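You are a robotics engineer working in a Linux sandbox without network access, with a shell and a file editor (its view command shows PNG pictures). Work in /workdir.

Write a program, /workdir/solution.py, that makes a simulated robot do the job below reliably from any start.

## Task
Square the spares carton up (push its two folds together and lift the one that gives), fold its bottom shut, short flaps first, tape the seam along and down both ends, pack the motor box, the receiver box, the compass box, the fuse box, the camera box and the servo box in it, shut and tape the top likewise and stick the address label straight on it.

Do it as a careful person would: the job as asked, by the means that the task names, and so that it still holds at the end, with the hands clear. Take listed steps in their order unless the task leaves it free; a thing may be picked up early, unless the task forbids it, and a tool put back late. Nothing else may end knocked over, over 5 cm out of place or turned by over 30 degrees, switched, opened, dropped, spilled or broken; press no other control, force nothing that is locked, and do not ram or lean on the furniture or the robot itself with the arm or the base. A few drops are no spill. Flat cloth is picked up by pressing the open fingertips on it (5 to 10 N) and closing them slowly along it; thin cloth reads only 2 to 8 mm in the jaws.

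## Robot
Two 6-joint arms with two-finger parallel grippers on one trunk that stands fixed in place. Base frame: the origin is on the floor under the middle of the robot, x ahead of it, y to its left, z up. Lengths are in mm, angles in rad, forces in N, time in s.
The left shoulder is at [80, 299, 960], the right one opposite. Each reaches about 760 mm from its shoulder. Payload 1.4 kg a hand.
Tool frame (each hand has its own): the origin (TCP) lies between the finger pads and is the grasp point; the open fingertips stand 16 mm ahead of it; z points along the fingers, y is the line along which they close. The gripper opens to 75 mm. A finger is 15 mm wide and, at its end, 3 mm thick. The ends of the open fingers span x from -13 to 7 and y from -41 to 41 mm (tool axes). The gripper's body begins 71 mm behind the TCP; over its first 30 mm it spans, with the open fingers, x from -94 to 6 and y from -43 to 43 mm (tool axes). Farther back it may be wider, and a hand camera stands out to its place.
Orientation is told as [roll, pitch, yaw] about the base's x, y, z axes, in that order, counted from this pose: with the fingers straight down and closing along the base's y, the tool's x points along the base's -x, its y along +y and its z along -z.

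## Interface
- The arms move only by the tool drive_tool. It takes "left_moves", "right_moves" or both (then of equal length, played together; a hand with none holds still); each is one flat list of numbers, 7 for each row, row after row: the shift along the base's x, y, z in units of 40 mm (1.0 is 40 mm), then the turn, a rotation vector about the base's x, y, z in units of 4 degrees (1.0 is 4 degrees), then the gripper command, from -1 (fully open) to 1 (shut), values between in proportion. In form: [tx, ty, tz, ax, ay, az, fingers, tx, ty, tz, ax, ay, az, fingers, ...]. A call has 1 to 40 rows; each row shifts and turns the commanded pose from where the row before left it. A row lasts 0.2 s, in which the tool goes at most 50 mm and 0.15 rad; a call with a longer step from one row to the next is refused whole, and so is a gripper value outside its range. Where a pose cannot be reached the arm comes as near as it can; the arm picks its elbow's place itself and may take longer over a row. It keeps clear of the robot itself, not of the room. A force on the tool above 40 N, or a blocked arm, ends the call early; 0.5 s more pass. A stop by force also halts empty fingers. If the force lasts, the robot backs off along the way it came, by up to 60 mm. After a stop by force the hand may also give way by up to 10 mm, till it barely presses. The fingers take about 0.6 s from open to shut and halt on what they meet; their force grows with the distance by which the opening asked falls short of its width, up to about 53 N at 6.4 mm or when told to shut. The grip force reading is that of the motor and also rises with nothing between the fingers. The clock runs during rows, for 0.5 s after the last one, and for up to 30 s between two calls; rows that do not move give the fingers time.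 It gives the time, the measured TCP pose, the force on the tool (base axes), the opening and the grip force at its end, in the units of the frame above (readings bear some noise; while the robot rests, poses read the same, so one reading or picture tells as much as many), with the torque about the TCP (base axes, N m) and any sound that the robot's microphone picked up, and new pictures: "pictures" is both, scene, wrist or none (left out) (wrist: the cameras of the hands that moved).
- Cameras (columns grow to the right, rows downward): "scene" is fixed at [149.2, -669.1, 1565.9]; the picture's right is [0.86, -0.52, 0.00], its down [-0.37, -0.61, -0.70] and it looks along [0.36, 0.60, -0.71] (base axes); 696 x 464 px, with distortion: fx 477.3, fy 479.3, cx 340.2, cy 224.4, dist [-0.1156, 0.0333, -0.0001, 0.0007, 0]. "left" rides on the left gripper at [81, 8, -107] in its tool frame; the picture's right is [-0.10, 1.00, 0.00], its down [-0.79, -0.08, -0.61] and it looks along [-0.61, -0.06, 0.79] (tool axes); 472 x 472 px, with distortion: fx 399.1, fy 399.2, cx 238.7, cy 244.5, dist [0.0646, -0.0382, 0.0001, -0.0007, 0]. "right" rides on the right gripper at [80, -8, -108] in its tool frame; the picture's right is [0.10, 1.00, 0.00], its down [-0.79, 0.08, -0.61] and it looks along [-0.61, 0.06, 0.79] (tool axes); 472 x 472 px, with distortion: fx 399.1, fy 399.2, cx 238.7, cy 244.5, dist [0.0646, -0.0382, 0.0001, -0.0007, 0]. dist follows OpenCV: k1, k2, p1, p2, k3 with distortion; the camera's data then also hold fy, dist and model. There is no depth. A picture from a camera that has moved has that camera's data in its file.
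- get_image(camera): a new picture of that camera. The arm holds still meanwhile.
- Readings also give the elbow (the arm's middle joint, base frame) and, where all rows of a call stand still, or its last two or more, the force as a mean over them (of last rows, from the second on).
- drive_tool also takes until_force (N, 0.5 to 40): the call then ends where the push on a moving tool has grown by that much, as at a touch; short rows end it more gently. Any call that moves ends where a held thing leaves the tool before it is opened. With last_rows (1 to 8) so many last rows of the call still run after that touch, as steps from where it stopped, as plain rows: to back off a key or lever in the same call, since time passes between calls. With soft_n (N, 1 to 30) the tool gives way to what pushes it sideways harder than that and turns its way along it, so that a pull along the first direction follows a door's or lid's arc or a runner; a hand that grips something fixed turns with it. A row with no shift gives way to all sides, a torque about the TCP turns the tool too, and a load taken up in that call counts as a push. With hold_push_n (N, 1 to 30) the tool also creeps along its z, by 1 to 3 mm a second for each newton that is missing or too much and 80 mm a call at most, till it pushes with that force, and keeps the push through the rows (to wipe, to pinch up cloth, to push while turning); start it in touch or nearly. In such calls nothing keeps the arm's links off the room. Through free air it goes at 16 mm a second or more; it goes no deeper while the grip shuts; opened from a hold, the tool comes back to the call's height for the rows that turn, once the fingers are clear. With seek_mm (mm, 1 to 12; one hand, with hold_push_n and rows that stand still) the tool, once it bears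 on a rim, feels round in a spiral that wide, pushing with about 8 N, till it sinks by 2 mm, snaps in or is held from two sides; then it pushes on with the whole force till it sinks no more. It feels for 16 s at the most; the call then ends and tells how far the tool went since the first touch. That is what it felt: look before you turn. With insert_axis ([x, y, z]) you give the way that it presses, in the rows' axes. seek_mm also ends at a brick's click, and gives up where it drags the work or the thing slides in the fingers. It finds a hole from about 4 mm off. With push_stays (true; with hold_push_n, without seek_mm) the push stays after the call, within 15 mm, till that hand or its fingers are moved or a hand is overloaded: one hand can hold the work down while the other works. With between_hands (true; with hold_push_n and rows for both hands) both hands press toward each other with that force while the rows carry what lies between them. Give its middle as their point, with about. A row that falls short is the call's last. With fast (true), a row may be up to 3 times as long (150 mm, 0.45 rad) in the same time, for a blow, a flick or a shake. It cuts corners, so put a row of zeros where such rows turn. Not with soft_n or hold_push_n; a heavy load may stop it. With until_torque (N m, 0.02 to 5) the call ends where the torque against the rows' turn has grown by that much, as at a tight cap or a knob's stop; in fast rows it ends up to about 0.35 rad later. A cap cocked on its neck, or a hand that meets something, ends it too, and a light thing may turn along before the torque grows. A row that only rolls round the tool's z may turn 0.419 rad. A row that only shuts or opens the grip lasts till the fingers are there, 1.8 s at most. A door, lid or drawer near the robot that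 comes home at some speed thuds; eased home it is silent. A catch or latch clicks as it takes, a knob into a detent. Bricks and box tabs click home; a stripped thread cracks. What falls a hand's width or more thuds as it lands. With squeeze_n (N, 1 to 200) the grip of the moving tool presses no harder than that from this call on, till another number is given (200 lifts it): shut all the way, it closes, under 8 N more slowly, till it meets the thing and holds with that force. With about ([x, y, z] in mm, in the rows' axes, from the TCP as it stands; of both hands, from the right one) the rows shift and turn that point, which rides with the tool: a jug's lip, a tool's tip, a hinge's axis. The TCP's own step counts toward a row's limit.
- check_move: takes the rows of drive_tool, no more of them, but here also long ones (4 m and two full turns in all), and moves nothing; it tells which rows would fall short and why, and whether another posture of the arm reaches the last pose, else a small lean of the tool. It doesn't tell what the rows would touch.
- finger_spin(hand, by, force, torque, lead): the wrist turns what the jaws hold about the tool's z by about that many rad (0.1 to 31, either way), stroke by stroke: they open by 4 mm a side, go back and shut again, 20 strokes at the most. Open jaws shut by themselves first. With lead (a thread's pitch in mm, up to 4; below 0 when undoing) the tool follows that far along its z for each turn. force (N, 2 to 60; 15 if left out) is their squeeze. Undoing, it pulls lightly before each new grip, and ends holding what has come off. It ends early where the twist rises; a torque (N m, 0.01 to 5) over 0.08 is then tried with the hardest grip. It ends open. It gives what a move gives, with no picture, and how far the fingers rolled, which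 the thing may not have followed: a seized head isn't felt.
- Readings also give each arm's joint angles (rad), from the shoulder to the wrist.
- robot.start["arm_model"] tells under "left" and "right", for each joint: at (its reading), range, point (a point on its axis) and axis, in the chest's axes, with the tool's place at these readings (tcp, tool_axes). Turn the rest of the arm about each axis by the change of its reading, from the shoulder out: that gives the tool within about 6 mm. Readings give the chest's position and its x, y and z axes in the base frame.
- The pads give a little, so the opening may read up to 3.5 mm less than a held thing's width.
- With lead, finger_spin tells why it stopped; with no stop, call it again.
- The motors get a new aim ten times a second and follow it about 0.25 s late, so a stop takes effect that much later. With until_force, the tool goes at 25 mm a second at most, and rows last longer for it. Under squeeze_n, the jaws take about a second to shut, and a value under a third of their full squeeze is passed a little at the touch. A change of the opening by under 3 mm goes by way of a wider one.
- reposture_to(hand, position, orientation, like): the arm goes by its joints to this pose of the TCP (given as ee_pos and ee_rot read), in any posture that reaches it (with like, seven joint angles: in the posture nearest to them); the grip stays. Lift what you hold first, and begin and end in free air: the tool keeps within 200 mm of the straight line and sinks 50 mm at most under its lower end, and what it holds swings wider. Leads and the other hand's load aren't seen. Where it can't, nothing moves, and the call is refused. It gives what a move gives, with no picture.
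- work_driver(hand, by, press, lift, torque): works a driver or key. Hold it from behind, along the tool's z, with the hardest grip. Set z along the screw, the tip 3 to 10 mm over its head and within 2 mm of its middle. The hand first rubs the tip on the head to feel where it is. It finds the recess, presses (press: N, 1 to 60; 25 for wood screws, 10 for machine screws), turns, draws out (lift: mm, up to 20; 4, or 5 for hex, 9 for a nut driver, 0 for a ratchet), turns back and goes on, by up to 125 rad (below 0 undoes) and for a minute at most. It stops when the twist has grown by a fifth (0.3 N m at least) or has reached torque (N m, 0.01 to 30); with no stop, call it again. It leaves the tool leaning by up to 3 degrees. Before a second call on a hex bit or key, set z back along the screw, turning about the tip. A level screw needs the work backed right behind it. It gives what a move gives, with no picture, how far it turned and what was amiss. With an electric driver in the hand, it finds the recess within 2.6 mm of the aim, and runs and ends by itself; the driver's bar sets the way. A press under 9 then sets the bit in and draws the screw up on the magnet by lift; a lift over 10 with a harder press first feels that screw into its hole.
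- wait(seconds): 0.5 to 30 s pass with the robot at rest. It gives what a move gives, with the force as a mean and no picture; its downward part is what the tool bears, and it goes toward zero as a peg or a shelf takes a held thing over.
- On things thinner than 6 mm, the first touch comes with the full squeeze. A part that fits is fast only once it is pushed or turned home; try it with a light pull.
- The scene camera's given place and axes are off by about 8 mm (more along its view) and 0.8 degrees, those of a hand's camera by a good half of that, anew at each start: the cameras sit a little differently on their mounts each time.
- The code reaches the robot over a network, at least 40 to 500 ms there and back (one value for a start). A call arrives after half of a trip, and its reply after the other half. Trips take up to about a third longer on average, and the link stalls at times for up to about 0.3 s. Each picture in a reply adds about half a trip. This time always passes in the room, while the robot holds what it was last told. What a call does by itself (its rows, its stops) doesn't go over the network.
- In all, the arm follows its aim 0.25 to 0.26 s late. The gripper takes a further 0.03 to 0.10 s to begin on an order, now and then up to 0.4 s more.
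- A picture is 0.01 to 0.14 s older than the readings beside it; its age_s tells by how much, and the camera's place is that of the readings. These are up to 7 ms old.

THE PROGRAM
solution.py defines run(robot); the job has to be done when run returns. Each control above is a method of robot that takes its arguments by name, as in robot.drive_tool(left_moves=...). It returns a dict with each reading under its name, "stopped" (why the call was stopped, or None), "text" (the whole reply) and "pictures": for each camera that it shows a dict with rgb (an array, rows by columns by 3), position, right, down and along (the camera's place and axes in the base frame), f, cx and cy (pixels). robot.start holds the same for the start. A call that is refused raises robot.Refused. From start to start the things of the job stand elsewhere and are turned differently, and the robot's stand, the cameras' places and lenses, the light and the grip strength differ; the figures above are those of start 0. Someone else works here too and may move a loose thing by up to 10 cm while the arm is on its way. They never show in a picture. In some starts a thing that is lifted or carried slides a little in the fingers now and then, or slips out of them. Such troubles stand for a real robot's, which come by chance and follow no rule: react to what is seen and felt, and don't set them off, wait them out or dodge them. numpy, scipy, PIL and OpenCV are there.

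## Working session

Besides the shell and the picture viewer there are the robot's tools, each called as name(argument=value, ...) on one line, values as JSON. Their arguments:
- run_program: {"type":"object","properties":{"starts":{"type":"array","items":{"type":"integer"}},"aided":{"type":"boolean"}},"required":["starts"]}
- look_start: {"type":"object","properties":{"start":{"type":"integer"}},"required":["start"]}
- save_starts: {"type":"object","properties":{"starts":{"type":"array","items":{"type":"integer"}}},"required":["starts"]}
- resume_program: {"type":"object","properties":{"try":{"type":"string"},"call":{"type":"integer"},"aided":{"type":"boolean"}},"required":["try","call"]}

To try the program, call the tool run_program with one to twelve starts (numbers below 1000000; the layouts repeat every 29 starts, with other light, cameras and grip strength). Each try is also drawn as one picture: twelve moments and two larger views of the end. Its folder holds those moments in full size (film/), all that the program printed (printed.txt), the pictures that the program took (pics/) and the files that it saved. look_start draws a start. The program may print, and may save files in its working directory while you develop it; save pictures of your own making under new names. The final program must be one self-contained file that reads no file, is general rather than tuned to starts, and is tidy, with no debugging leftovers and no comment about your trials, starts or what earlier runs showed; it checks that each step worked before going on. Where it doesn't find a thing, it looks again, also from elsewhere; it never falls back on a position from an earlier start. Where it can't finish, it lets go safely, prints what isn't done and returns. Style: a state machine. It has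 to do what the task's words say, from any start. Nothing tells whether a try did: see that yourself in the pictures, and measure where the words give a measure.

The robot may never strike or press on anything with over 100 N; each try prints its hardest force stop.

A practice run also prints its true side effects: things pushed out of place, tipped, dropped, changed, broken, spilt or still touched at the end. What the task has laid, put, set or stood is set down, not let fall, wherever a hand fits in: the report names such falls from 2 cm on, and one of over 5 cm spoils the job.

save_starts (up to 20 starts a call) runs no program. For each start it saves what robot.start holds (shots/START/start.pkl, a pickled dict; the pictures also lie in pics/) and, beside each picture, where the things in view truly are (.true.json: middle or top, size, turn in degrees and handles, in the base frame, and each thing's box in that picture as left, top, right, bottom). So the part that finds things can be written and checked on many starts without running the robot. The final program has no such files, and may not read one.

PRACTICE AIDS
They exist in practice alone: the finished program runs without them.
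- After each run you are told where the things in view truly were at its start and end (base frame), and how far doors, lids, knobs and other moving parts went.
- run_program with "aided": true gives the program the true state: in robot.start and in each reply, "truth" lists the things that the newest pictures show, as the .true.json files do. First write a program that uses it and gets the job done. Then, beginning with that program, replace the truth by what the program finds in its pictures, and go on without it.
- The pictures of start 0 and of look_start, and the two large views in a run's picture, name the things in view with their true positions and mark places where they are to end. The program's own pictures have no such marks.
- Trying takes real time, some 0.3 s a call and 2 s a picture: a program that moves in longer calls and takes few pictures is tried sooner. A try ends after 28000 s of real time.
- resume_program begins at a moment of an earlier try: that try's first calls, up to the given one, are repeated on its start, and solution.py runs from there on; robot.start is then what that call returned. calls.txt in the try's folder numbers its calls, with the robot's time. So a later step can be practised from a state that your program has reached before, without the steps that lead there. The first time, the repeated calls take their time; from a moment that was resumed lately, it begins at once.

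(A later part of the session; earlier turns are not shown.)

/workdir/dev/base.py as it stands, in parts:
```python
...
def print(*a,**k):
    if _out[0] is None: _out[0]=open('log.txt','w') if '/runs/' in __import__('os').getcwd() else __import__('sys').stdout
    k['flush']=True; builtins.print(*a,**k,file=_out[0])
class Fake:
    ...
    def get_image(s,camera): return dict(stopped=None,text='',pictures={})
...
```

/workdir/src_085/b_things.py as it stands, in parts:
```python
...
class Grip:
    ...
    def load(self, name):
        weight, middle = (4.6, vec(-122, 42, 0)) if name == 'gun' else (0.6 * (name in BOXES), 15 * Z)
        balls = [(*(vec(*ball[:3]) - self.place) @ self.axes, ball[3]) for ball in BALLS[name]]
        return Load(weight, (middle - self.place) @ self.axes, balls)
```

```bash
cd /workdir; cat src/d_bench.py
```

```text
from c_sight import *  # build: skip


# ---------------------------------------------------------------- finding, taking and setting down

SURVEY = [(210, 470, 940, -20, 50, -60), (200, 440, 910, -50, 50, -30), (490, 250, 1020, -70, 60, 40), (430, 70, 940, 0, 80, 20),
          (280, 100, 880, -50, 60, -30), (340, 200, 910, 50, 50, 30), (220, 510, 970, -40, 70, -20)]
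ON_TABLE = vec(30, 30, 0, 0, 0, 20)
SQUEEZE = {'left': 16, 'right': 200, 'loose': 14}
CARRY_HEIGHT = {'left': 45, 'right': 130}
FLAT_HEIGHT, FLAT_SHEAR = TABLE + 6.1, 2.2
HAUNTS = [(Thing('sheet', vec(720, 30, TABLE), np.eye(3)), (160, 280), 15),
          (Carton('carton', vec(450, 80, FLAT_HEIGHT), turn(-Z * np.pi / 2), FLAT_SHEAR), (250, 250), 180),
          (Thing('gun', vec(600, -330, TABLE + 29), np.eye(3)), (220, 220), 50),
          (Thing('feeder', vec(500, -450, TABLE + 75), np.eye(3)), (250, 200), 50),
          *((Thing(name, vec(490, 290, TABLE), np.eye(3)), (300, 330), 180) for name in BOXES)]


def mirrored(side, x, y, z, course, dip, roll):
    """An open hand's aim, given as for the left hand."""
    return Aim.at(vec(x, y * SIDE[side], z), pointing(course * SIDE[side], dip, roll * SIDE[side]), 75)


def doubt_of(thing):
    """How far a thing on the table may be from a guess, in each of its ways to vary."""
    if thing.name != 'carton':
        vertical = abs(thing.axes[2]) > 0.7
        return np.r_[30 * ~vertical, 20.0 * vertical]
    if thing.shear < 5:
        return np.r_[ON_TABLE, [0.3] * 9]
    if thing.lying:
        return np.r_[ON_TABLE, 15, [2] * 8]
    return np.r_[30, 0.5, 30, 0, 20, 0, 8, [2] * 4, np.where(thing.flaps[4:] > 75, 3, 12)]


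@dataclass
class Hold:
    """A thing in a hand: how it lay before, and how it is gripped."""
    lay: Thing
    grip: Grip


class Bench(Mover):
    """Keeps track of where the things are, looks for them and moves them about."""

    def __init__(self, robot):
        super().__init__(robot)
        self.sight = Sight()
        self.things = {'unknown': Thing('unknown', TABLE * Z, np.eye(3))}
        self.held = {}
        self.guesses = []
        self.casts = {camera: [] for camera in DOUBTS}
        self.surveyed = [View(camera, picture, self.arms, self.casts[camera]) for camera, picture in robot.start['pictures'].items()]

    def obstacles(self, *but):
        return [*TRUNK, *(b for name, thing in self.things.items() if name not in but for b in thing.blocks)]

    def overhangs(self):
        """The room under the carton's upper flaps, out of which a hand cannot rise."""
        carton = self.things['carton']
        return [replace(b, middle=b.middle - drop * Z) for b in carton.blocks[8:] for drop in (35, 70) if not carton.lying]

    def rest(self, *sides):
        self.travel(**{side: mirrored(side, 290, 400, 990, -15, 62, 0) for side in sides if side not in self.held})

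    def view(self, camera):
        view = View(camera, self.robot.get_image(camera=camera)['pictures'][camera], self.arms, self.casts[camera])
        view.settle(self.sight.errors)
        return view

    def gaze(self, side, target, distance, dips=(35, 65), afresh=False):
        """A picture from the nearest pose (or, afresh, from any) in which a hand's camera has the target in free view."""
        arm, blocks = self.arms[side], self.obstacles()
        point = MOUNTS[side][0] + distance * swing(Z, -X, 23)
        aims = [Aim.at(target, pointing(bearing(target - arm.chain.foot) + course, dip, roll) @ about(1, rad(23)), 75, point=point)
                for course, dip, roll in self.random.uniform((-90, dips[0], -90), (90, dips[1], 90), (700, 3))]
        eyes = np.array([aim.place + aim.axes @ MOUNTS[side][0] for aim in aims])
        hidden = sum(b.hides(target, eyes) for thing in self.things.values() if norm(thing.middle - target) > 60 for b in thing.blocks)
        effort = self.random.uniform(0, 5, len(aims)) if afresh else self.effort(side, aims)
        slack = np.minimum(*(self.slack(side, [aim.opened(opening) for aim in aims], blocks) for opening in (0, 75)))
        self.travel(**{side: aims[np.argmax(np.minimum(slack, 25) - 20 * (hidden > 0) - effort)]})
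        return self.view(side)

    def effort(self, side, aims):
        """Roughly the seconds that it takes to get to each aim."""
        arm = self.arms[side]
        q = arm.chain.posture(np.array([aim.place for aim in aims]), np.array([aim.axes for aim in aims]))[0]
        return 1.5 * norm(q - arm.joints, axis=1)

    def look_round(self, askew):
        """Takes pictures of the whole table with both hands."""
        self.travel(right=mirrored('right', *SURVEY[-1]))
        for side in SIDE:
            for pose in SURVEY:
                self.travel(**{side: self.arms[side].eased(mirrored(side, *pose + vec(0, 0, 0, askew, 0, 0)))})
                self.surveyed.append(self.view(side))
        self.surveyed.append(self.view('scene'))

    def search(self, views, reaches):
        """Looks for every thing all over its part of the table; gives those that show well."""
        found = {}
        for thing, span, degrees in HAUNTS:
            shun = [b for other in found.values() for b in other.blocks]
            for askew in (0, 25, -25):
                guess = self.sight.seek(thing, views, span, degrees, shun)
                if thing.name == 'sheet':
                    support = max(self.sight.showing(guess, view) for view in views)
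                else:
                    finding, = self.sight.fit(views, [(guess.slid(guess.middle, askew), doubt_of(guess))], found.values(), reaches)
                    guess, support = finding.thing, finding.support
                if support > 0.5:
                    found[thing.name] = guess
                    break
        return found

    def take_stock(self):
        """Finds the things in the survey's pictures, and from them the errors of the arms and the cameras."""
        views, sight = self.surveyed, Sight()
        self.sight = sight
        by_camera = {camera: [view for view in views if view.camera == camera] for camera in DOUBTS}
        for side in SIDE:
            sight.find_tips(side, by_camera[side])
        for view in views:
            view.settle(sight.errors)
        known = [thing for thing in self.search(by_camera['scene'], (5, 3, 3)).values() if thing.name != 'sheet']
        if not known:
            raise Trouble('nothing shows in the scene camera')
        for side in SIDE:
            sight.align(side, by_camera[side], known)
        sight.fit(views, [(thing, doubt_of(thing)) for thing in known], reaches=(16, 12, 8, 5), calibrate=True)
        found = self.search(views, (16, 12, 8, 5, 3))
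        missing = [thing.name for thing, *_ in HAUNTS if thing.name not in found]
        if missing:
            raise Trouble('not found: ' + ', '.join(missing))
        carton = found['carton']
        found['carton'] = max([carton, carton.slid(carton.place, 180)], key=lambda guess: slit_contrast(guess, views))
        findings = sight.fit(views, [(thing, doubt_of(thing)) for thing in found.values()], reaches=(8, 5, 3, 3), calibrate=True)
        self.things, self.surveyed = {finding.thing.name: finding.thing for finding in findings}, []
        for side, arm in self.arms.items():
            arm.chain = true_chain(side, sight.errors[side])
            arm.aim = arm.aim_of(arm.wanted, arm.aim.opening)

    def locate(self, views, guesses, spans=(0, 40, 130), enough=0.7):
        """The best fit to the views at or near one of the guesses at a thing, or None; it is kept as the thing's place."""
        others = [thing for name, thing in self.things.items() if name != guesses[0].name]

        def fitted(start, *reaches):
            return self.sight.fit(views, [(start, doubt_of(start))], others, (*reaches, 8, 5, 3, 3))[0]

        for span in spans:
            best = max(fitted(self.sight.seek(guess, views, (span, span), span / 2) if span else guess, 24, 16, 12) for guess in guesses)
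            for x, y, degrees in self.random.normal(size=(6, 3)) * (4, 4, 1.5):
                if 0.5 < best.support < 0.96:
                    best = max(best, fitted(best.thing.slid(best.thing.middle + (x, y, 0), degrees)))
            if best.support > enough and best.count > 12 and best.doubt[:3].max() < 4:
                self.things[best.thing.name] = best.thing
                return best.thing

    def find(self, side, name, views=()):
        """Looks for a thing in the given pictures, and then from other places."""
        known = self.things[name]
        found = views and self.locate(views, [known], (0, 40))
        views = []
        for distance, dips in [(280, (35, 65)), (240, (35, 65)), (330, (60, 85)), (380, (35, 65))]:
            if not found:
                views = [self.gaze(side, known.middle, distance, dips, afresh=bool(views)), *views[:1]]
                found = self.locate([*views, self.view('scene')], known.lies(), (180, 300) if name in BOXES else (0, 130, 300))
        if not found:
            raise Trouble(f'the {name} is not to be seen')
        return found

    def expect(self, carton, *others):
        """Notes how the carton should come out of a step, and how else it might."""
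        self.things['carton'], self.guesses = carton, [carton, *others]

    def find_carton(self):
        """Measures the carton with all three cameras, unless nothing has happened to it since it was last measured."""
        views = []
        for enough, spans in [(0.86, (0, 40)), (0.75, (0, 40, 130)), (0.7, (0, 40, 130, 250))]:
            if self.guesses:
                views = [*views[-3:], *(self.gaze(side, self.guesses[0].place, 340, afresh=bool(views)) for side in SIDE), self.view('scene')]
                if self.locate(views, self.guesses, spans, enough):
                    self.guesses = []
        if self.guesses:
            raise Trouble('the carton does not look as it should')
        return self.things['carton']

    def carton_stays(self):
        """Whether the cameras, from where they are, still see the carton in its place; if not, its new place is kept."""
        known = self.things['carton']
        seen = self.locate([self.view(camera) for camera in DOUBTS], [known], enough=0.62)
        if not seen:
            raise Trouble('the carton does not look as it should')
        if norm((seen.place - known.place)[:2]) < 6 and abs(seen.seam - known.seam) < 2.5:
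            self.things['carton'] = known
        return self.things['carton'] is known

    def above(self, side, aim, height):
        return self.arms[side].eased(aim.backed(20).shifted(height * Z))

    def best_grip(self, side, thing, grips, *but):
        """Of grips with their drawbacks, the best one: the room that it has, the thing named to suit it, and the grip."""
        options = [(like, grip, drawback) for like in thing.likes() for grip, drawback in grips]
        aims = [grip.on(like, 75) for like, grip, _ in options]
        slack = self.slack(side, aims, self.obstacles(thing.name, *but) + self.overhangs())
        best = np.argmax(2 * np.minimum(slack, 7) + np.minimum(slack, 18) / 2 - self.effort(side, aims) - [option[2] for option in options])
        return slack[best], *options[best][:2]

    def pick(self, side, name, grips, squeeze=None):
        """Goes over a thing, makes sure that it still lies there, grips it and lifts it."""
        arm = self.arms[side]
        for _ in range(4):
            slack, thing, grip = self.best_grip(side, self.things[name], grips)
            if slack < 1:
                raise Trouble(f'no room to grip the {name}')
            self.travel(**{side: self.above(side, grip.on(thing, 75), 45)})
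            self.things[name] = thing
            seen = self.find(side, name, [self.view(side)])
            aim = grip.on(seen, 75)
            over = self.above(side, aim, 45)
            if norm(over.place - arm.aim.place) < 15 and norm(turn_of(over.axes @ arm.aim.axes.T)) < 0.25:
                break
        else:
            raise Trouble(f'the {name} does not stay in its place')
        self.move(speed=90, rest=1, **{side: [self.above(side, aim, 25), aim.toward(over, 0.2), aim.gently()]})
        self.fingers(side, 0, 3, squeeze or SQUEEZE[side])
        if abs(arm.width - grip.width) > 6:
            self.fingers(side, min(arm.width + 14, 75))
            self.move(**{side: over.opened(arm.aim.opening)})
            raise Trouble(f'the {name} is not squarely in the jaws')
        self.held[side], arm.load = Hold(self.things.pop(name), grip.squared()), grip.squared().load(name)
        self.move(speed=70, **{side: [arm.eased(arm.aim.shifted(20 * Z), 4), self.above(side, arm.aim, CARRY_HEIGHT[side])]})
        self.regard_hold(side)

    def holds(self, side):
        return abs(self.arms[side].width - self.held[side].grip.width) < 8

    def play(self, rows, **options):
        super().play(rows, **options)
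        for side, hold in self.held.items():
            if not self.holds(side):
                raise Trouble(f'the {hold.lay.name} has slipped out of the jaws')

    def regard_hold(self, side, *cameras):
        """Measures how the held thing sits in the jaws; it may have slid or pivoted. Further cameras take their bearings from the carton."""
        arm, hold = self.arms[side], self.held[side]
        views, across = [self.view(camera) for camera in (side, 'scene', *cameras)], abs(hold.grip.axes[:, 1])
        doubt, findings = np.r_[8 - (7 - arm.load.weight) * across, 0.7 + 4 * across], []
        marks = {'carton': (self.things['carton'], np.zeros(15))} if cameras else {}
        others = [thing for name, thing in self.things.items() if name not in marks]
        for pivots in [(0, 6, -6), (16, -16), (30, -30, 50, -50)]:
            for pivot in pivots:
                guess = replace(hold.grip, axes=hold.grip.axes @ about(1, rad(pivot))).thing(hold.lay.name, arm.now())
                finding = self.sight.fit(views, [(guess, doubt), *marks.values()], others, (28, 18, 12, 8, 5, 3, 3))[0]
                grip = Grip.of(finding.thing, arm.now(), hold.grip.width)
                findings.append((finding.support - min(norm(turn_of(grip.axes @ hold.grip.axes.T)), 0.2) * 0.8, grip))
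            worth, grip = max(findings, key=lambda pair: pair[0])
            if worth > 0.75:
                break
        if worth > 0.62:
            hold.grip, arm.load = grip, grip.load(hold.lay.name)
        return hold.grip

    def put(self, side, goal):
        """Sets the held thing down in the given pose and takes the hand off it."""
        arm = self.arms[side]
        self.travel(**{side: self.above(side, self.held[side].grip.on(goal), CARRY_HEIGHT[side])})
        aim = self.regard_hold(side).on(goal)
        self.move(speed=70, **{side: [arm.eased(aim.shifted(10 * Z)), arm.eased(aim.shifted(-2 * Z), margin=0.01).gently()]})
        self.things[goal.name] = goal
        self.release(side, 75)
        self.move(**{side: self.above(side, arm.aim, 45)})

    def drag(self, side, thing, spots, way):
        """Draws a thing over the table with the fingertips, set lightly on the first of the spots that they reach."""
        course = bearing(spots[0] - self.arms[side].chain.foot)
        aims = [Aim.touching(spot, Z, pointing(course, dip, roll)) for spot, dip, roll in product(spots, range(60, 15, -3), (0, -95, 95))]
        aim = aims[np.argmax(np.minimum(self.slack(side, aims, self.obstacles(thing.name)), 2))]
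        self.travel(**{side: aim.shifted(35 * Z + way / 8)})
        self.home_in(side)
        self.things[thing.name] = thing.slid(thing.middle + way / 2, 0)
        end = aim.shifted(way)
        self.move(speed=40, **{side: [aim.shifted(12 * Z), aim, aim.pushing(-3 * Z), end.pushing(-3 * Z), end, end.shifted(50 * Z)]})

    def release(self, side, opening):
        arm = self.arms[side]
        arm.load = Load()
        del self.held[side]
        with suppress(Trouble):
            self.move(rest=1, **{side: arm.aim})
        self.fingers(side, opening, 3)
```

View /workdir/runs/086_start225/film.png

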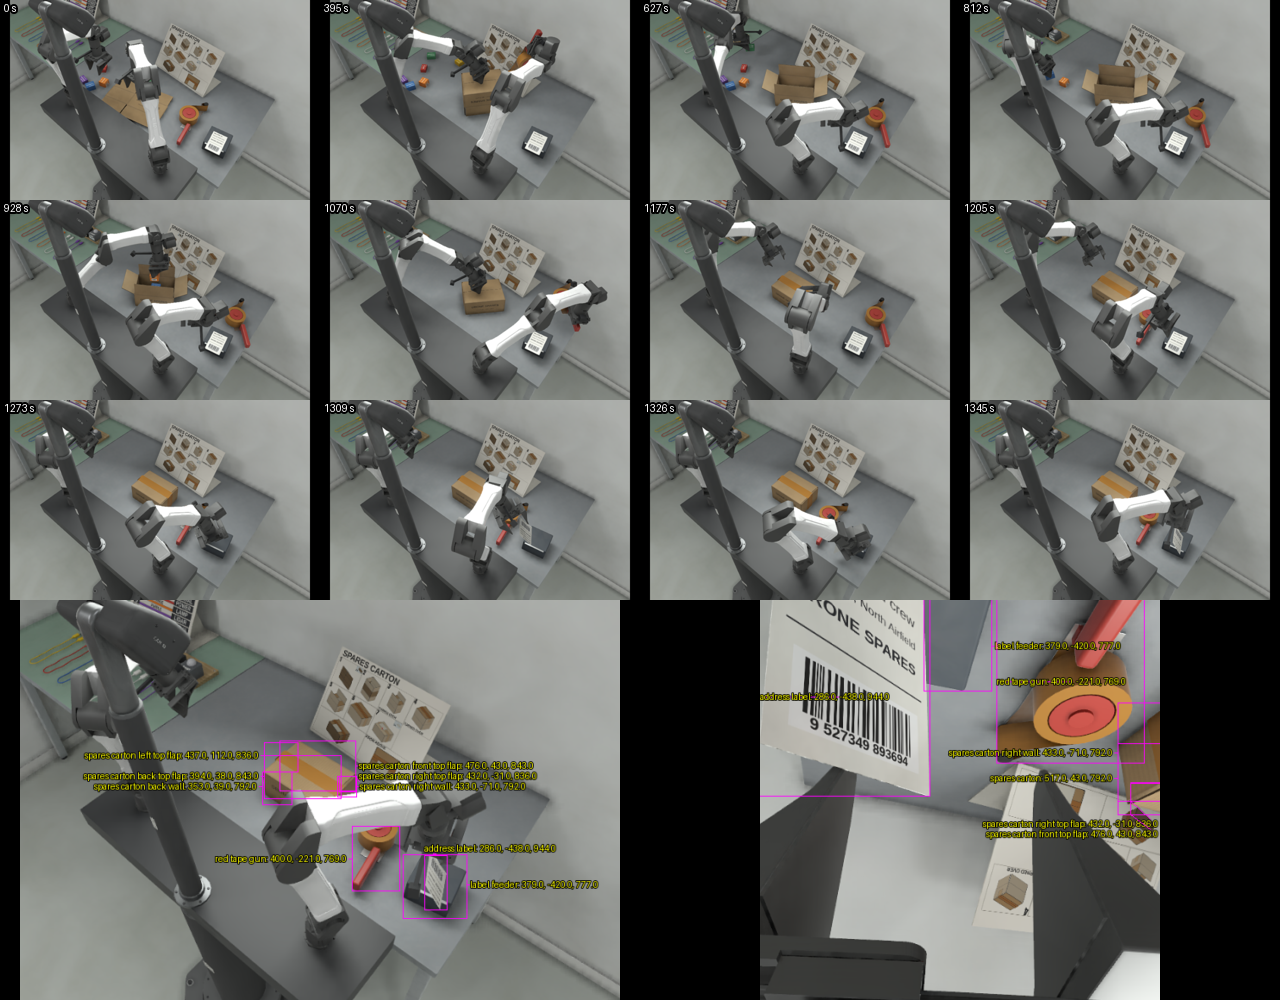

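```bash
cd /workdir; sed -n 230,497p src/a_core.py
```

```text
        return replace(self, opening=opening)

    def pushing(self, force):
        return replace(self, force=force)

    def gently(self):
        return replace(self, speed=25)

    def toward(self, goal, share):
        axes = turn(turn_of(goal.axes @ self.axes.T) * share) @ self.axes
        start = self.place + self.axes @ goal.point
        return Aim.at(start + (goal.spot - start) * share, axes, goal.opening,
                      self.force + (goal.force - self.force) * share, goal.point)


@dataclass
class Load:
    """What a hand holds: its weight, its centre of mass and balls that cover it, in the tool frame."""
    weight: float = 0.0
    middle: np.ndarray = field(default_factory=lambda: np.zeros(3))
    balls: tuple = ()


class Arm:
    """One arm: its readings, what it was last told, and its chain of links as drawn and as it truly is."""

    def __init__(self, side, reply):
        self.side = side
        self.chain = self.nominal = Chain(side)
        self.load = Load()
        self.read(reply)
        self.adopt_reading()

    def read(self, reply):
        a, s = reply[self.side + '_joint angles'], -SIDE[self.side]
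        self.joints = vec(s * a[0], a[1], a[3], a[4], -s * (a[5] - np.pi / 2), s * a[6])
        self.force = vec(*reply[self.side + '_ft_force'])
        self.width = reply[self.side + '_width']
        self.squeeze = reply[self.side + '_grip_force']

    def adopt_reading(self):
        """Goes on from where the arm is: after a stop the robot takes the measured pose as its command."""
        self.aim, self.wanted, self.drag = self.now(), self.joints, np.zeros(6)
        self.told = self.nominal.tool(self.motors(self.aim)[0])

    def now(self):
        return self.aim_of(self.joints, 0.0 if self.squeeze > 3 else self.width)

    def aim_of(self, q, opening):
        return Aim(*self.chain.tool(q), opening)

    def posture(self, aim):
        return self.chain.posture(aim.place, aim.axes)[0]

    def motors(self, aim):
        """The joint command with which the soft arm rests at the aim, and its margin to the limits."""
        q, margin = self.chain.posture(aim.place, aim.axes)
        loads = [(aim.point, aim.force), (self.load.middle, self.load.weight * Z)]
        command = q + sum(self.chain.torques(q, point, force) / STIFFNESS for point, force in loads if force.any())
        return command, np.minimum(margin, joint_margin(command))

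    def step(self, aim):
        """The shift and turn that take the arm on to the aim, with a lead against its joints' friction."""
        q = self.motors(aim)[0]
        self.drag = np.clip(self.drag + q - self.wanted, -FRICTION, FRICTION)
        place, axes = self.nominal.tool(np.clip(q + self.drag, JOINT_LOW + 0.005, JOINT_HIGH - 0.005))
        step = np.r_[place - self.told[0], turn_of(axes @ self.told[1].T)]
        self.told, self.wanted, self.aim = (place, axes), q, aim
        return step

    def learn_droop(self, share):
        """Takes a share of what the hand lacks of its aim, in free air, into the commands from now on."""
        aim, now = self.aim_of(self.posture(self.aim), 0), self.now()
        shift, angle = aim.place - now.place, turn_of(aim.axes @ now.axes.T)
        if norm(shift) > 10 and (self.force + self.load.weight * Z) @ unit(shift) < -6:
            raise Trouble(f'the {self.side} hand has met something')
        self.told = self.told[0] - share * shift, turn(-share * angle) @ self.told[1]

    def reached(self):
        """Where the aim's spot has truly got to."""
        return replace(self.now(), point=self.aim.point).spot

    def distance(self, points):
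        """How far points are from the arm at its aim, and from what it holds."""
        (middles,), radii = self.chain.balls(self.posture(self.aim), self.aim.opening, self.load.balls)
        squares = (points ** 2).sum(-1)[..., None] - 2 * points @ middles.T + (middles ** 2).sum(-1)
        return (np.sqrt(abs(squares)) - radii - 12).min(-1)

    def margin(self, aim):
        """How far the command for an aim stays from the joints' limits and from the trunk; below zero it cannot be given."""
        q, margin = self.motors(aim)
        middles, radii = self.nominal.balls(q, aim.opening)
        room = np.min([(b.distance(middles) - radii)[:, 5:].min(1) for b in TRUNK], 0)
        return np.minimum(margin, room.reshape(np.shape(margin)) / 100)

    def room(self, aim, blocks):
        """How far the arm stays from its limits and, but for its fingers, from the table and the blocks."""
        middles, radii = self.chain.balls(self.posture(aim), aim.opening)
        gaps = np.min([middles[..., 2] - TABLE, *(b.distance(middles) for b in blocks)], 0) - radii
        return np.minimum(150 * self.margin(aim), gaps[:, radii > 10].min(1))

    def eased(self, aim, most=45, margin=0.04):
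        """The aim, pitched about its spot by as little as brings it within reach."""
        axis, tried = np.cross(Z, heading(np.degrees(self.posture(aim)[0]))), []
        for degrees in sorted(range(-most, most + 1), key=abs):
            pitched = Aim.at(aim.spot, turn(axis * rad(degrees)) @ aim.axes, aim.opening, aim.force, aim.point)
            tried.append((self.margin(pitched), pitched))
            if tried[-1][0] >= margin:
                break
        return max(tried, key=lambda pair: pair[0])[1]


class Mover:
    """Drives both arms along straight lines or along planned ways round the things on the table."""

    def __init__(self, robot):
        self.robot = robot
        self.arms = {side: Arm(side, robot.start) for side in SIDE}
        self.left, self.right = self.arms['left'], self.arms['right']
        self.random = np.random.default_rng(0)
        self.heard = []

    def obstacles(self):
        return TRUNK

    def send(self, **arguments):
        reply = self.robot.drive_tool(**arguments)
        for arm in self.arms.values():
            arm.read(reply)
        self.heard += (reply.get('heard') or '').replace(',', ' ').split()
        return reply

    def play(self, rows, **options):
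        """Sends rows of aims (one dict by side for each row), forty to a call."""
        moves = {side + '_moves': [] for side in rows[0]}
        for row in rows:
            steps = {side: self.arms[side].step(aim) for side, aim in row.items()}
            parts = 1 + int(max(max(norm(step[:3]) / 49, norm(step[3:]) / 0.148) for step in steps.values()))
            for side, step in steps.items():
                moves[side + '_moves'] += np.r_[step[:3] / 40 / parts, step[3:] / rad(4) / parts, 1 - row[side].opening / 37.5].tolist() * parts
        for first in range(0, max(map(len, moves.values())), 40 * 7):
            reply = self.send(**{key: numbers[first:first + 40 * 7] for key, numbers in moves.items()}, **options)
            shortfalls = np.array(re.findall(r'short by ([\d.]+) mm and ([\d.]+) rad', reply['text']), float).reshape(-1, 2)
            if reply['stopped'] or (shortfalls.sum(0) > (5, 0.07)).any():
                for side in SIDE if reply['stopped'] else rows[0]:
                    self.arms[side].adopt_reading()
                raise Trouble('a move ended early: ' + str(reply['stopped'] or 'out of reach'))

    def rows_for(self, side, start, goal, speed):
        """How many rows a hand needs from one aim to the next, as a real number."""
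        arm = self.arms[side]
        places, axes = arm.nominal.tool([arm.motors(start.toward(goal, share))[0] for share in np.linspace(0, 1, 5)])
        shift = norm(np.diff(places, axis=0), axis=1).max()
        angle = norm(turn_of(axes[1:] @ axes[:-1].swapaxes(1, 2)), axis=1).max()
        return 4 * max(shift / (min(speed, goal.speed) * 0.2), angle / min(0.135, 0.04 + speed / 1800))

    def move(self, speed=120, rest=0, squeeze=None, **ways):
        """Moves hands straight from aim to aim; two ways of equal length keep in step at every aim."""
        ways = {side: [self.arms[side].aim, *(way if isinstance(way, list) else [way])] for side, way in ways.items()}
        costs = {side: np.array([self.rows_for(side, a, b, speed) + 1e-3 for a, b in zip(way, way[1:])])
                 for side, way in ways.items()}
        if len({len(way) for way in ways.values()}) == 1:
            costs = dict.fromkeys(ways, np.max(list(costs.values()), 0))
        count = int(max(cost.sum() for cost in costs.values())) + 1
        rows = [{} for _ in range(count)]
        for side, way in ways.items():
            marks = np.r_[0, np.cumsum(costs[side])]
            for row, t in zip(rows, np.interp(np.arange(1, count + 1) / count, marks / marks[-1], range(len(way)))):
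                i = min(int(t), len(way) - 2)
                row[side] = way[i].toward(way[i + 1], t - i)
        self.play(rows + rows[-1:] * rest, **({'squeeze_n': squeeze} if squeeze else {}))

    def fingers(self, side, opening, rest=2, squeeze=None):
        self.move(rest=rest, squeeze=squeeze, **{side: self.arms[side].aim.opened(opening)})

    def gaps(self, side, q, opening, blocks, laden=True):
        """For each posture and each ball of an arm, its distance from the table, the blocks and the other arm; and the radii."""
        arm = self.arms[side]
        middles, radii = arm.chain.balls(q, opening, arm.load.balls if laden else ())
        gap = np.minimum(middles[..., 2] - TABLE, self.arms[OTHER[side]].distance(middles))
        for b in blocks:
            gap = np.minimum(gap, b.distance(middles))
        return (gap - radii)[:, 1:], radii[1:]

    def slack(self, side, aims, blocks, laden=False):
        """For each aim, the room that the arm keeps from its limits and from the blocks; thin parts need less of it."""
        arm = self.arms[side]
        q, margin = arm.chain.posture(np.array([aim.place for aim in aims]), np.array([aim.axes for aim in aims]))
        room, within = 150 * margin, margin > 0
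        gaps, radii = self.gaps(side, q[within], aims[0].opening, blocks, laden)
        room[within] = np.minimum(room[within], (gaps * (0.7 + 8 / radii)).min(1))
        return room

    def roomy(self, side, aim, blocks=(), most=30):
        """The aim, turned about its spot by as little as keeps the arm well within its limits and clear of the blocks."""
        arm, best = self.arms[side], np.zeros(3)
        for scale in most * 0.4 ** np.arange(3):
            turns = best + scale * LATTICE
            turns = turns[norm(turns, axis=1) <= most]
            room = arm.room(Aim.at(aim.spot, turn(rad(turns)) @ aim.axes, aim.opening, aim.force, aim.point), blocks)
            best = turns[np.argmax(np.minimum(room, 14) + 2 * np.minimum(room, 6) - norm(turns, axis=1) / 3)]
        return Aim.at(aim.spot, turn(rad(best)) @ aim.axes, aim.opening, aim.force, aim.point)

    def plan(self, side, goal, room=28):
        """A way in joint space to the goal that keeps clear of everything known: two random trees, then short cuts."""
        arm, blocks = self.arms[side], self.obstacles()
        low, high = np.maximum(JOINT_LOW + 0.1, vec(-1.4, -0.7, 0.7, -9, -9, -9)), np.minimum(JOINT_HIGH - 0.1, vec(1.4, 1.3, 9, 9, 9, 9))
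        ends = np.array([arm.posture(arm.aim), arm.posture(goal)])
        scale = np.maximum(STRIDE, 250 * (arm.load.weight > 2))
        at_ends = self.gaps(side, ends, goal.opening, blocks)[0]

        def free(a, b):
            q = np.linspace(a, b, int(norm((b - a) * scale) / 14) + 2)
            from_ends = norm((q[:, None] - ends) * scale, axis=-1)
            needed = np.minimum(room, (at_ends - 42 / room + room / 230 * from_ends[..., None]).min(1))
            return all((self.gaps(side, q[k::3], goal.opening, blocks)[0] >= needed[k::3]).all() for k in range(min(3, len(q))))

        way = list(ends) if free(*ends) else None
        trees = [[[ends[0]]], [[ends[1]]]]
        for attempt in range(500 if way is None else 0):
            centre = ends[0] + (ends[1] - ends[0]) * self.random.choice([0, 1, self.random.random()])
            spread = self.random.uniform(15, 90 + attempt)
            q = np.clip(centre + spread * (self.random.normal(size=6) - vec(0, 0.6, 0.4, 0, 0, 0)) / scale, low, high)
            reached = []
            for tree in trees:
                branch = min(tree, key=lambda path: norm((path[-1] - q) * scale))
                if free(branch[-1], q):
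                    tree.append(branch + [q])
                    reached.append(branch)
            if len(reached) == 2:
                way = reached[0] + [q] + reached[1][::-1]
                break
        if way is None and room > 7:
            return self.plan(side, goal, room // 2)
        if way is None:
            raise Trouble(f'no free way for the {side} arm')
        for _ in range(40):
            if len(way) > 2:
                i, j = sorted(self.random.choice(len(way) - 1, 2, replace=False))
                a, b = (way[k] + (way[k + 1] - way[k]) * self.random.choice([end, self.random.random()]) for k, end in [(i, 0), (j, 1)])
                if free(a, b):
                    way = way[:i + 1] + [a, b] + way[j + 1:]
                    way = way[:1] + [q for before, q in zip(way, way[1:]) if norm(q - before) > 1e-9]
        steps = [q for a, b in zip(way, way[1:]) for q in np.linspace(a, b, int(norm((b - a) * scale) / 45) + 2)[1:]]
        return [arm.aim_of(q, goal.opening) for q in steps[:-1]] + [goal]

    def crowded(self, side, aim):
        middles, radii = self.arms[side].chain.balls(self.arms[side].posture(aim), aim.opening)
        return (self.arms[OTHER[side]].distance(middles) - radii).min() < 30

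    def travel(self, **goals):
        """Takes the hands through free air to their goals, one after the other; a hand waits for one that is in its way."""
        for side, goal in sorted(goals.items(), key=lambda pair: self.crowded(*pair)):
            if self.arms[side].margin(goal) < 0:
                raise Trouble(f'a place is out of reach of the {side} arm')
            if self.arms[side].aim.opening > goal.opening + 20:
                self.fingers(side, goal.opening, 1)
            self.move(speed=220, rest=2, **{side: self.plan(side, goal)})
            self.arms[side].learn_droop(0.6)

    def home_in(self, *sides):
        """Makes up for what hands in free air still lack of their aims."""
        for _ in range(2):
            astray = {side: self.arms[side].aim for side in sides if norm(self.arms[side].reached() - self.arms[side].aim.spot) > 1.5}
            for side in astray:
                self.arms[side].learn_droop(0.9)
            if astray:
                self.move(rest=1, **astray)
```

View /workdir/runs/086_start230/film.png

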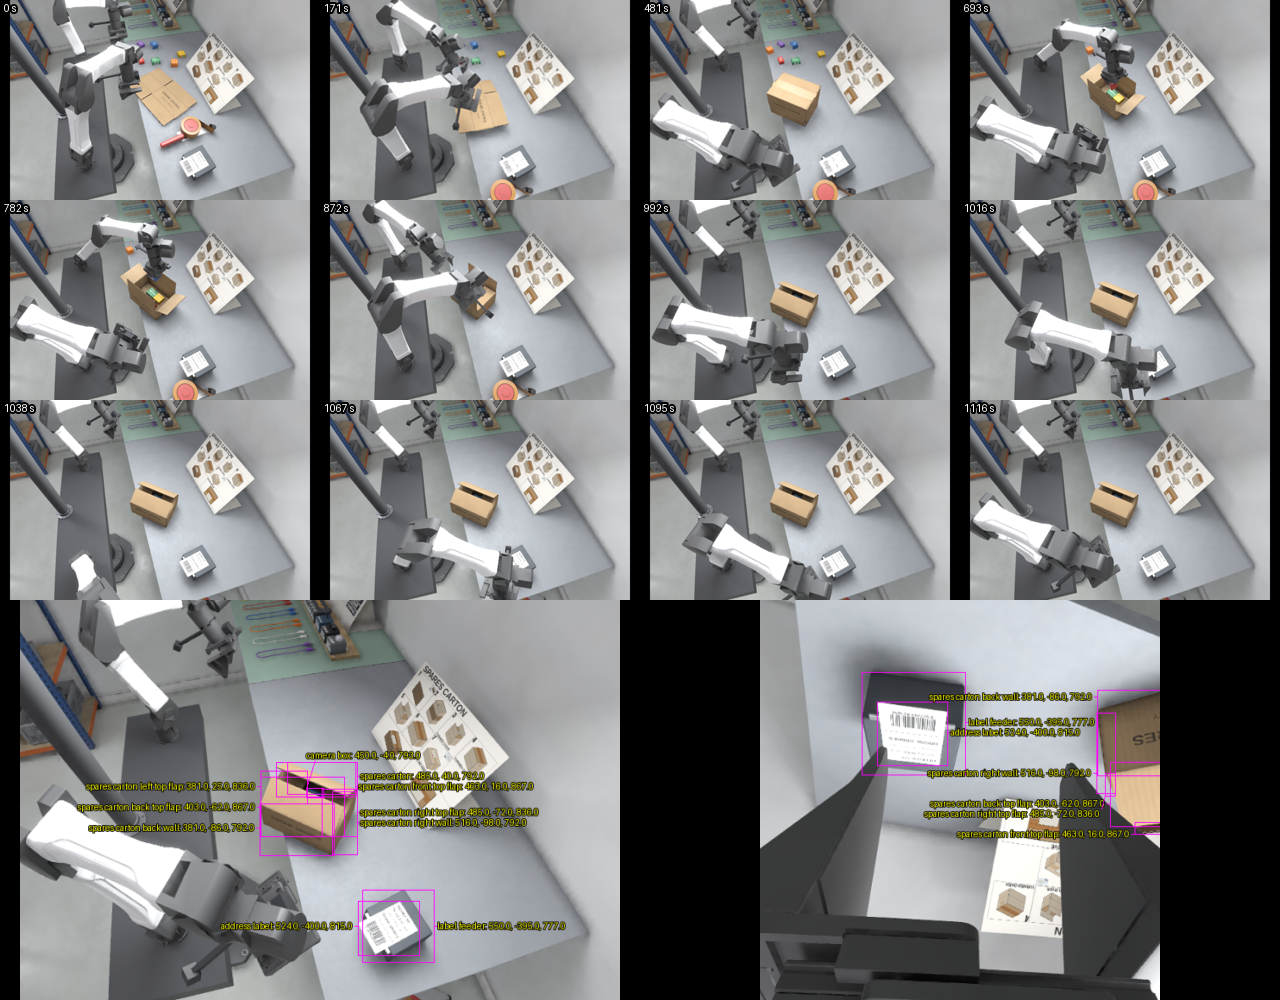

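```bash
cd /workdir; sed -n 615,675p runs/086_start225/calls.txt | tr '\n' ';'; ls runs/086_start225/pics | grep png | tail -50 | tr '\n' ' '; cat dev/dj.py; cat dev/sp.py; cat dev/wrap.py
```

```text
615 1158.6 s drive_tool;616 1160.9 s drive_tool;617 1162.9 s drive_tool;618 1165.2 s drive_tool;619 1166.6 s drive_tool;620 1168.5 s drive_tool;621 1171.6 s drive_tool;622 1171.8 s get_image;623 1174.8 s drive_tool;624 1175.0 s get_image;625 1175.3 s get_image;626 1176.8 s get_image;627 1177.1 s get_image;628 1181.1 s drive_tool;629 1181.3 s get_image;630 1183.8 s drive_tool;631 1185.7 s drive_tool;632 1188.8 s drive_tool;633 1189.0 s get_image;634 1189.3 s get_image;635 1192.5 s drive_tool;636 1192.7 s get_image;637 1193.0 s get_image;638 1196.7 s drive_tool;639 1197.8 s drive_tool;640 1199.7 s drive_tool;641 1201.0 s drive_tool;642 1201.2 s get_image;643 1201.5 s get_image;644 1204.1 s drive_tool;645 1204.3 s get_image;646 1204.7 s get_image;647 1206.2 s drive_tool;648 1210.1 s drive_tool;649 1211.2 s drive_tool;650 1212.7 s drive_tool;651 1219.4 s drive_tool;652 1220.7 s drive_tool;653 1223.8 s drive_tool;654 1224.7 s drive_tool;655 1226.9 s drive_tool;656 1228.1 s drive_tool;657 1231.8 s drive_tool;658 1235.8 s drive_tool;659 1237.5 s drive_tool;660 1237.7 s get_image;661 1238.0 s get_image;662 1242.1 s drive_tool;663 1242.3 s get_image;664 1242.6 s get_image;665 1249.5 s drive_tool;666 1249.7 s get_image;667 1250.0 s get_image;668 1255.9 s drive_tool;669 1256.1 s get_image;670 1256.4 s get_image;671 1258.0 s drive_tool;672 1259.4 s drive_tool;673 1260.7 s drive_tool;674 1263.8 s drive_tool;675 1265.1 s drive_tool;639_scene.png 641_left.png 643_right.png 644_scene.png 656_left.png 658_right.png 659_scene.png 660_right.png 661_scene.png 663_right.png 667_right.png 668_scene.png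 670_right.png 671_scene.png 676_right.png 677_scene.png 679_right.png 680_scene.png 694_right.png 695_scene.png 697_right.png 698_scene.png 700_right.png 701_scene.png 703_right.png 704_scene.png 711_right.png 712_scene.png 714_right.png 715_scene.png 717_right.png 718_scene.png 720_right.png 721_scene.png 730_right.png 731_scene.png 733_right.png 734_scene.png 736_right.png 737_scene.png 739_right.png 740_scene.png 748_right.png 749_scene.png 751_right.png 752_scene.png 754_right.png 755_scene.png 757_right.png 758_scene.png """development wrapper round the job: logging, truth, snapshots, offline fake"""
import os; os.environ.setdefault('OMP_NUM_THREADS','1')
import sys,glob,pickle,time,builtins,traceback,types
sys.path[:0]=['/workdir/src','/workdir/dev']
from e_job import *
from see import truths
np.set_printoptions(precision=2, suppress=True, linewidth=200)
I=lambda v:'['+' '.join(f'{x+0:.0f}' for x in np.round(v)+0)+']'
PARTS=[('upper',4),('fore',9),('wrist',11),('tip',21),('finger',33),('fbase',41),('body',47),('motor',50),('rod',54),('cam',55),('load',999)]
FINE={}
def key(r): return np.r_[r['clock'],r['left_ee_pos'],r['right_ee_pos']]
def show(t): return f"{t.name}{I(t.middle)}"+(f" D{t.seam:.0f} sh{t.shear:.0f} fl{I(t.flaps)}" if t.name=='carton' else f" y{bearing(t.axes[:,0]):.0f}")
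class Spy:
    def __init__(s,robot,job): s.r=robot; s.job=job; s.start=robot.start; s.Refused=robot.Refused
    def __getattr__(s,k):
        def call(**a):
            r=getattr(s.r,k)(**a); s.job.n+=1; s.job.keep(r); return r
        return call
class Dev(Job):
    cheat=True; stop=None
    def __init__(s,robot):
        super().__init__(robot); s.robot=Spy(robot,s); s.n=0; s.truth={}; s.shift_=(np.zeros(3),np.eye(3)); s.clock=0; s.state='survey'; s.keep(robot.start)
        for v in s.surveyed: v.n=0
    def say(s,*a):
        with open('log.txt','a') as f: builtins.print(*a,file=f)
    def dump(s,x):
        with open('log.pkl','ab') as f: pickle.dump(x,f)
    def keep(s,r):
        for t in r.get('truth') or []: s.truth[t['name']]=dict(t,n=s.n)
        s.clock=r.get('clock',s.clock)
        s.dump(dict({k:v for k,v in r.items() if k!='pictures'},n=s.n,joints={h:a.joints for h,a in s.arms.items()},widths={h:a.width for h,a in s.arms.items()},forces={h:a.aim.force for h,a in s.arms.items()},weights={h:a.load.weight for h,a in s.arms.items()},pictures={c:{k:v for k,v in P.items() if k!='rgb'} for c,P in (r.get('pictures') or {}).items()}))
        for c,P in (r.get('pictures') or {}).items(): cv2.imwrite(f'p{s.n:03d}_{c}.png',np.ascontiguousarray(P['rgb'][:,:,::-1]))
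    def true(s,name,since):
        T=[t for t in s.truth.values() if t['n']>=since and {'feeder':'label'}.get(name,name) in t['name']]
        t=truths(T).get(name) if T else None
        if t is None: return
        p,R=s.shift_; t=replace(t,name=name,place=R@t.place+p,axes=R@t.axes)
        if name=='carton' and abs(t.axes[2,1])>.7:
            if t.axes[2,1]<0: t=replace(t,axes=t.axes*[1,-1,-1],shear=180-t.shear,flaps=t.flaps[[6,5,4,7,2,1,0,3]])
            if t.axes[:,0]@heading(100)>0: t=replace(t,axes=t.axes*[-1,1,-1],flaps=t.flaps[[2,3,0,1,6,7,4,5]])
        return t
    def miss(s,a,t):
        if t is None: return '?'
        per=360/len(a.likes()); o=f"d{I(a.middle-t.middle)}{wrap(bearing(a.axes[:,0])-bearing(t.axes[:,0]),per):+.0f}"
        if a.name=='carton': o+=f" true sh{t.shear:.0f} fl{I(t.flaps)}".replace('nan','.')+(f' TILT{np.degrees(np.arccos(abs(t.axes[2]).max())):.0f}' if abs(t.axes[2]).max()<.998 else '')
        return o
    def angles(s):
        o=[]
        for k,t in s.truth.items():
            if t['n']==s.n and 'now' in t:
                if 'wall' in k: o.append(f"th={180-t['now'] if 'back' in k else t['now']:.0f}")
                elif abs(t['now'])>3 and abs(t['now']-90)>3: o.append(''.join(w[0] for w in k.split()[2:4])+f"={t['now']:.0f}")
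        return ' '.join(sorted(set(o)))
    def view(s,c):
        v=super().view(c); v.n=s.n; return v
    def travel(s,**g):
        s.quiet=True
        try: super().travel(**g)
        finally: s.quiet=False
    quiet=False; mute=('park_gun','clear_boxes','centre_carton','stow_gun','return_gun')
    fine={}; pics=()
    def play(s,rows,**o):
        k=FINE.get(s.state)
        if not k or s.quiet or s.n<FINE.get('after',0) or FINE.get('side','left' if 'left' in rows[0] else 'right') not in rows[0]: return super().play(rows,**o)
        for i in range(0,len(rows),k):
            super().play(rows[i:i+k],**o); [s.view(c) for c in FINE.get('pics',())]
    def send(s,**a):
        r=super().send(**a); out=f"#{s.n}"
        for h,arm in s.arms.items():
            if h+'_moves' in a: out+=f" {h[0].upper()}{I(arm.reached())} e{I(arm.reached()-arm.aim.spot)} F{I(arm.force+arm.load.weight*Z)} w{arm.width:.0f}"
        ex=' '.join(l for l in r['text'].split('\n') if not l.startswith(('clock','left_','right_','chest','left joints','right joints','stops so far'))).replace('out of reach, approached as far as the arm can','')[:220]
        if ex.strip() or not (s.quiet or s.state in s.mute): s.say('  '+out,s.angles(),'!! '+ex if ex.strip() else '')
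        return r
    def take_stock(s):
        super().take_stock(); s.surveyed=[]
        P=[(t.middle,s.true(k,0).middle) for k,t in s.things.items() if k!='sheet' and s.true(k,0)]; A,B=np.array(P).transpose(1,0,2); a,b=[(Q-Q.mean(0))[:,:2]@[1,1j] for Q in (A,B)]
        R=about(2,np.angle((a*b.conj()).sum())); s.shift_=((A.mean(0)-R@B.mean(0))*[1,1,0],R)
        s.say(' stock',I(s.shift_[0]),show(s.things['sheet']),*[k[:3]+s.miss(t,s.true(k,0))[:16] for k,t in s.things.items() if k!='sheet'])
    def locate(s,views,guesses,*a,**k):
        s.dump(dict(locate=[v.n for v in views],guesses=guesses,things=dict(s.things),errors=s.sight.errors,true=s.true(guesses[0].name,views[0].n),state=s.state))
        LAST.clear(); f=super().locate(views,guesses,*a,**k); t=s.true(guesses[0].name,views[0].n)
        s.say(f' see{[v.n for v in views]}',show(f)+' '+s.miss(f,t) if f else 'NONE '+(show(t) if t else ''),f'sup{s.best.support:.2f}/{s.best.count}')
        if s.cheat and t and t.name=='carton' and (f is None or norm(f.place-t.place)>8 or abs(wrap(f.seam-t.seam))>4) and abs(t.axes[2]).max()>.99:
            s.say(' !! CHEAT'); g=guesses[0]; f=s.things['carton']=replace(t,axes=g.slid(t.place,t.seam-g.seam).axes,flaps=np.where(np.isnan(t.flaps),g.flaps,t.flaps))
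        return f
    def regard_hold(s,side,*v):
        LAST.clear(); name,g0=s.held[side].lay.name,s.held[side].grip; g=super().regard_hold(side,*v); T=[t for t in s.truth.values() if t['n']>=s.n-len(v)-1 and name in t['name']]; p,R=s.shift_
        s.say(f' hold#{s.n}',name,I(g.place-g0.place),I(np.degrees(turn_of(g.axes@g0.axes.T))),'d'+I(g.thing(name,s.arms[side].now()).middle-R@T[0]['centre']-p) if T else '?',f'sup{s.best.support:.2f}/{s.best.count}'); return g
    def enter(s,state):
        if s.stop and s.stop(s,state): return None
        s.state=state
        if state!='survey' and not s.__dict__.pop('resumed',0):
            r=s.robot.wait(seconds=.5); pickle.dump({k:v for k,v in vars(s).items() if k not in('robot','stop','cheat','mishaps')},open(f'state{s.n}.pkl','wb')); np.save(f'state{s.n}.npy',key(r))
        s.say(f'== {state} #{s.n} t={s.clock:.0f}')
        return super().enter(state)
    limit=2
    def recover(s,state):
        s.say('!! TROUBLE',sys.exc_info()[1]); [s.view(c) for c in DOUBTS]
        if sum(s.failures.values())>=s.limit: return None
        return super().recover(state)
    @property
    def best(s): return max(LAST,key=lambda f:(f.thing is s.things.get(f.thing.name),f.support))
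LAST=[]; _fit=Sight.fit
def fit(s,*a,**k):
    r=_fit(s,*a,**k); LAST.append(r[0])
    if r[0].thing.name=='label' and a[1][0][1][2]: Dev.say(s,f' labelfit sup{r[0].support:.2f}/{r[0].count}',I(r[0].thing.place-a[1][0][0].place))
    return r
_sh=Sight.showing
def showing(s,t,v):
    r=_sh(s,t,v)
    if t.name in BOXES: Dev.say(s,f' showing {t.name} {r:.2f}')
    return r
Sight.showing=showing
Sight.fit=fit
def go(robot,stop=None,cheat=True,cls=Dev,state=None):
    j=cls(robot); j.stop=stop; j.cheat=cheat
    if robot.start['clock']>1:
        f=min(sorted(glob.glob('/workdir/runs/*/state*.npy'))[::-1],key=lambda f:norm(np.load(f)-key(robot.start))); vars(j).update(pickle.load(open(f[:-3]+'pkl','rb'))); j.resumed=1; j.heard=[]; j.say('resumed',f,norm(np.load(f)-key(robot.start)).round(1))
    state=state or j.state
    try:
        j.run(state)
    except Trouble as e: j.say('!! TROUBLE',e); [j.view(c) for c in DOUBTS]
    except Exception: j.say('!! '+traceback.format_exc()); [j.view(c) for c in DOUBTS]
    j.say(f'== end #{j.n} t={j.clock:.0f}')
def borrow(robot,f,state,stop=None,cls=Dev,guess=None):
    """goes on from a moment of an unaided try with the calibration of a dev run on the same start"""
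    import __main__; __main__.Refused=robot.Refused
    j=cls(robot); j.stop=stop; j.cheat=False; truth=j.truth; S=pickle.load(open('/workdir/runs/'+f,'rb')); S.pop('mishaps',0); vars(j).update(S); j.heard=[]
    for arm in j.arms.values(): arm.read(j.robot.wait(seconds=.5)); arm.adopt_reading()
    j.view('scene')
    for k in list(j.things):
        t=j.true(k,j.n) if k not in('sheet','feeder') else None
        if t is not None: j.things[k]=replace(t,flaps=np.nan_to_num(t.flaps)) if k=='carton' else t
    j.expect(guess or j.things['carton']); j.say('borrowed',show(j.true('carton',j.n)))
    try: j.run(state)
    except Exception: j.say('!! '+traceback.format_exc()); [j.view(c) for c in DOUBTS]
    j.say(f'== end #{j.n} t={j.clock:.0f}')
def after(robot,f,stop=None,cls=Dev):
    """goes on with the recovery from a failure in the state of the given snapshot"""
    j=cls(robot); j.stop=stop; j.cheat=False; vars(j).update(pickle.load(open('/workdir/runs/'+f,'rb'))); j.heard=[]
    r=j.robot.wait(seconds=.5); j.left.read(r); j.right.read(r); load=j.right.load; j.right.load=Load(); j.right.adopt_reading(); j.note_slip('right')
    try: j.run(j.recover(j.state))
    except Exception: j.say('!! '+traceback.format_exc()); [j.view(c) for c in DOUBTS]
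    j.say(f'== end #{j.n} t={j.clock:.0f}')
"""contact sheet of a run's own pics: sp.py RUN H cols 279l ..."""
import sys,cv2,glob,numpy as np
R=glob.glob(f'/workdir/runs/{sys.argv[1]}*')[0]; H=int(sys.argv[2]); cols=int(sys.argv[3]); ims=[]
for a in sys.argv[4:]:
    c={'s':'scene','S':'scene','l':'left','r':'right'}[a[-1]]; im=cv2.imread(f'{R}/pics/{int(a[:-1]):03d}_{c}.png')
    if im is None: print('missing',a); continue
    if a[-1]=='s': im=im[60:320,150:410]
    im=cv2.resize(im,(int(im.shape[1]*H/im.shape[0]),H),interpolation=cv2.INTER_AREA if H<im.shape[0] else cv2.INTER_CUBIC)
    cv2.putText(im,a,(4,16),0,.55,(0,0,255),2); ims.append(im)
rows=[np.hstack(ims[i:i+cols]) for i in range(0,len(ims),cols)]; W=max(r.shape[1] for r in rows)
cv2.imwrite('/workdir/v/a.png',np.vstack([np.pad(r,((0,0),(0,W-r.shape[1]),(0,0))) for r in rows]))
import sys; sys.path.insert(0,'/workdir/dev')
from dj import *
Dev.limit=3
def run(robot): go(robot,cheat=False)
```

```bash
cd /workdir; awk '$2>915 && $2<1000' runs/086_start230/calls.txt | sed 's/ s drive_tool/d/; s/ s get_image/I/' | tr '\n' ';'; echo; python3 - <<'E'
import json,glob
for f in sorted(glob.glob('/workdir/runs/086_start230/pics/*.json'))[-75:-40]:
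    d=json.load(open(f)); print(f.split('/')[-1][:-5], d.get('clock'), d.get('position'), end=' | ')
print(list(d.keys()))
E
ls runs/086_start230/film
```

```text
501 920.9d;502 921.9d;503 923.0d;504 928.7d;505 930.6d;506 932.2d;507 934.2d;508 934.4I;509 936.1d;510 936.3I;511 936.5I;512 950.1d;513 950.9d;514 953.7d;515 954.7d;516 955.7d;517 957.6d;518 958.6d;519 959.7d;520 965.2d;521 969.2d;522 969.3I;523 969.5I;524 972.0d;525 972.1I;526 972.3I;527 978.1d;528 978.2I;529 978.5I;530 986.0d;531 986.1I;532 986.4I;533 991.2d;534 991.4I;535 991.6I;536 993.5d;537 994.7d;538 995.8d;539 996.8d;540 998.1d;541 999.1d;
471_left None [401.3, 137.3, 1063.0] | 474_left None [281.2, 501.6, 945.3] | 478_left None [282.2, 497.8, 945.3] | 479_scene None [309.5, -576.1, 1637.3] | 481_scene None [309.5, -576.1, 1637.3] | 482_left None [367.8, 119.8, 1063.5] | 483_right None [191.2, -410.5, 984.5] | 484_left None [367.8, 119.8, 1063.4] | 485_scene None [309.5, -576.1, 1637.3] | 494_left None [371.8, 125.1, 1062.7] | 495_scene None [309.5, -576.1, 1637.3] | 497_left None [344.2, 226.1, 1108.5] | 498_scene None [309.5, -576.1, 1637.3] | 500_left None [389.2, 218.5, 1081.4] | 502_right None [434.2, -231.1, 1003.8] | 503_scene None [309.5, -576.1, 1637.3] | 516_left None [249.1, 240.1, 998.2] | 518_right None [446.8, -221.7, 1013.7] | 519_scene None [309.5, -576.1, 1637.3] | 531_left None [303.3, 207.7, 990.6] | 533_right None [378.5, -288.4, 1005.4] | 534_scene None [309.5, -576.1, 1637.3] | 545_left None [326.9, 97.6, 903.4] | 547_right None [394.5, -284.5, 981.3] | 548_scene None [309.5, -576.1, 1637.3] | 559_right None [168.1, -447.4, 1068.2] | 560_scene None [309.5, -576.1, 1637.3] | 562_right None [218.7, -524.7, 967.3] | 563_scene None [309.5, -576.1, 1637.3] | 565_right None [383.1, -366.9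, 951.2] | 566_scene None [309.5, -576.1, 1637.3] | 568_right None [287.6, -603.6, 1063.9] | 569_scene None [309.5, -576.1, 1637.3] | 571_right None [192.5, -368.2, 1039.2] | 572_scene None [309.5, -576.1, 1637.3] | ['position', 'right', 'down', 'along', 'f', 'cx', 'cy', 'fy', 'dist', 'model', 'age_s']
00_0s.png
01_171s.png
02_481s.png
03_693s.png
04_782s.png
05_872s.png
06_992s.png
07_1016s.png
08_1038s.png
09_1067s.png
10_1095s.png
11_1116s.png
```

```bash
cd /workdir; cat > solution.py <<'E'
def run(robot):
    print({k:v for k,v in robot.start.items() if k.startswith(('right_','clock','stopped'))})
    for c in ('scene','right','left'):
        r=robot.get_image(camera=c)
        print([(t['name'],t.get('centre'),t.get('turn')) for t in r.get('truth') or [] if 'carton' not in t['name']])
E
```

```text
(no output)
```

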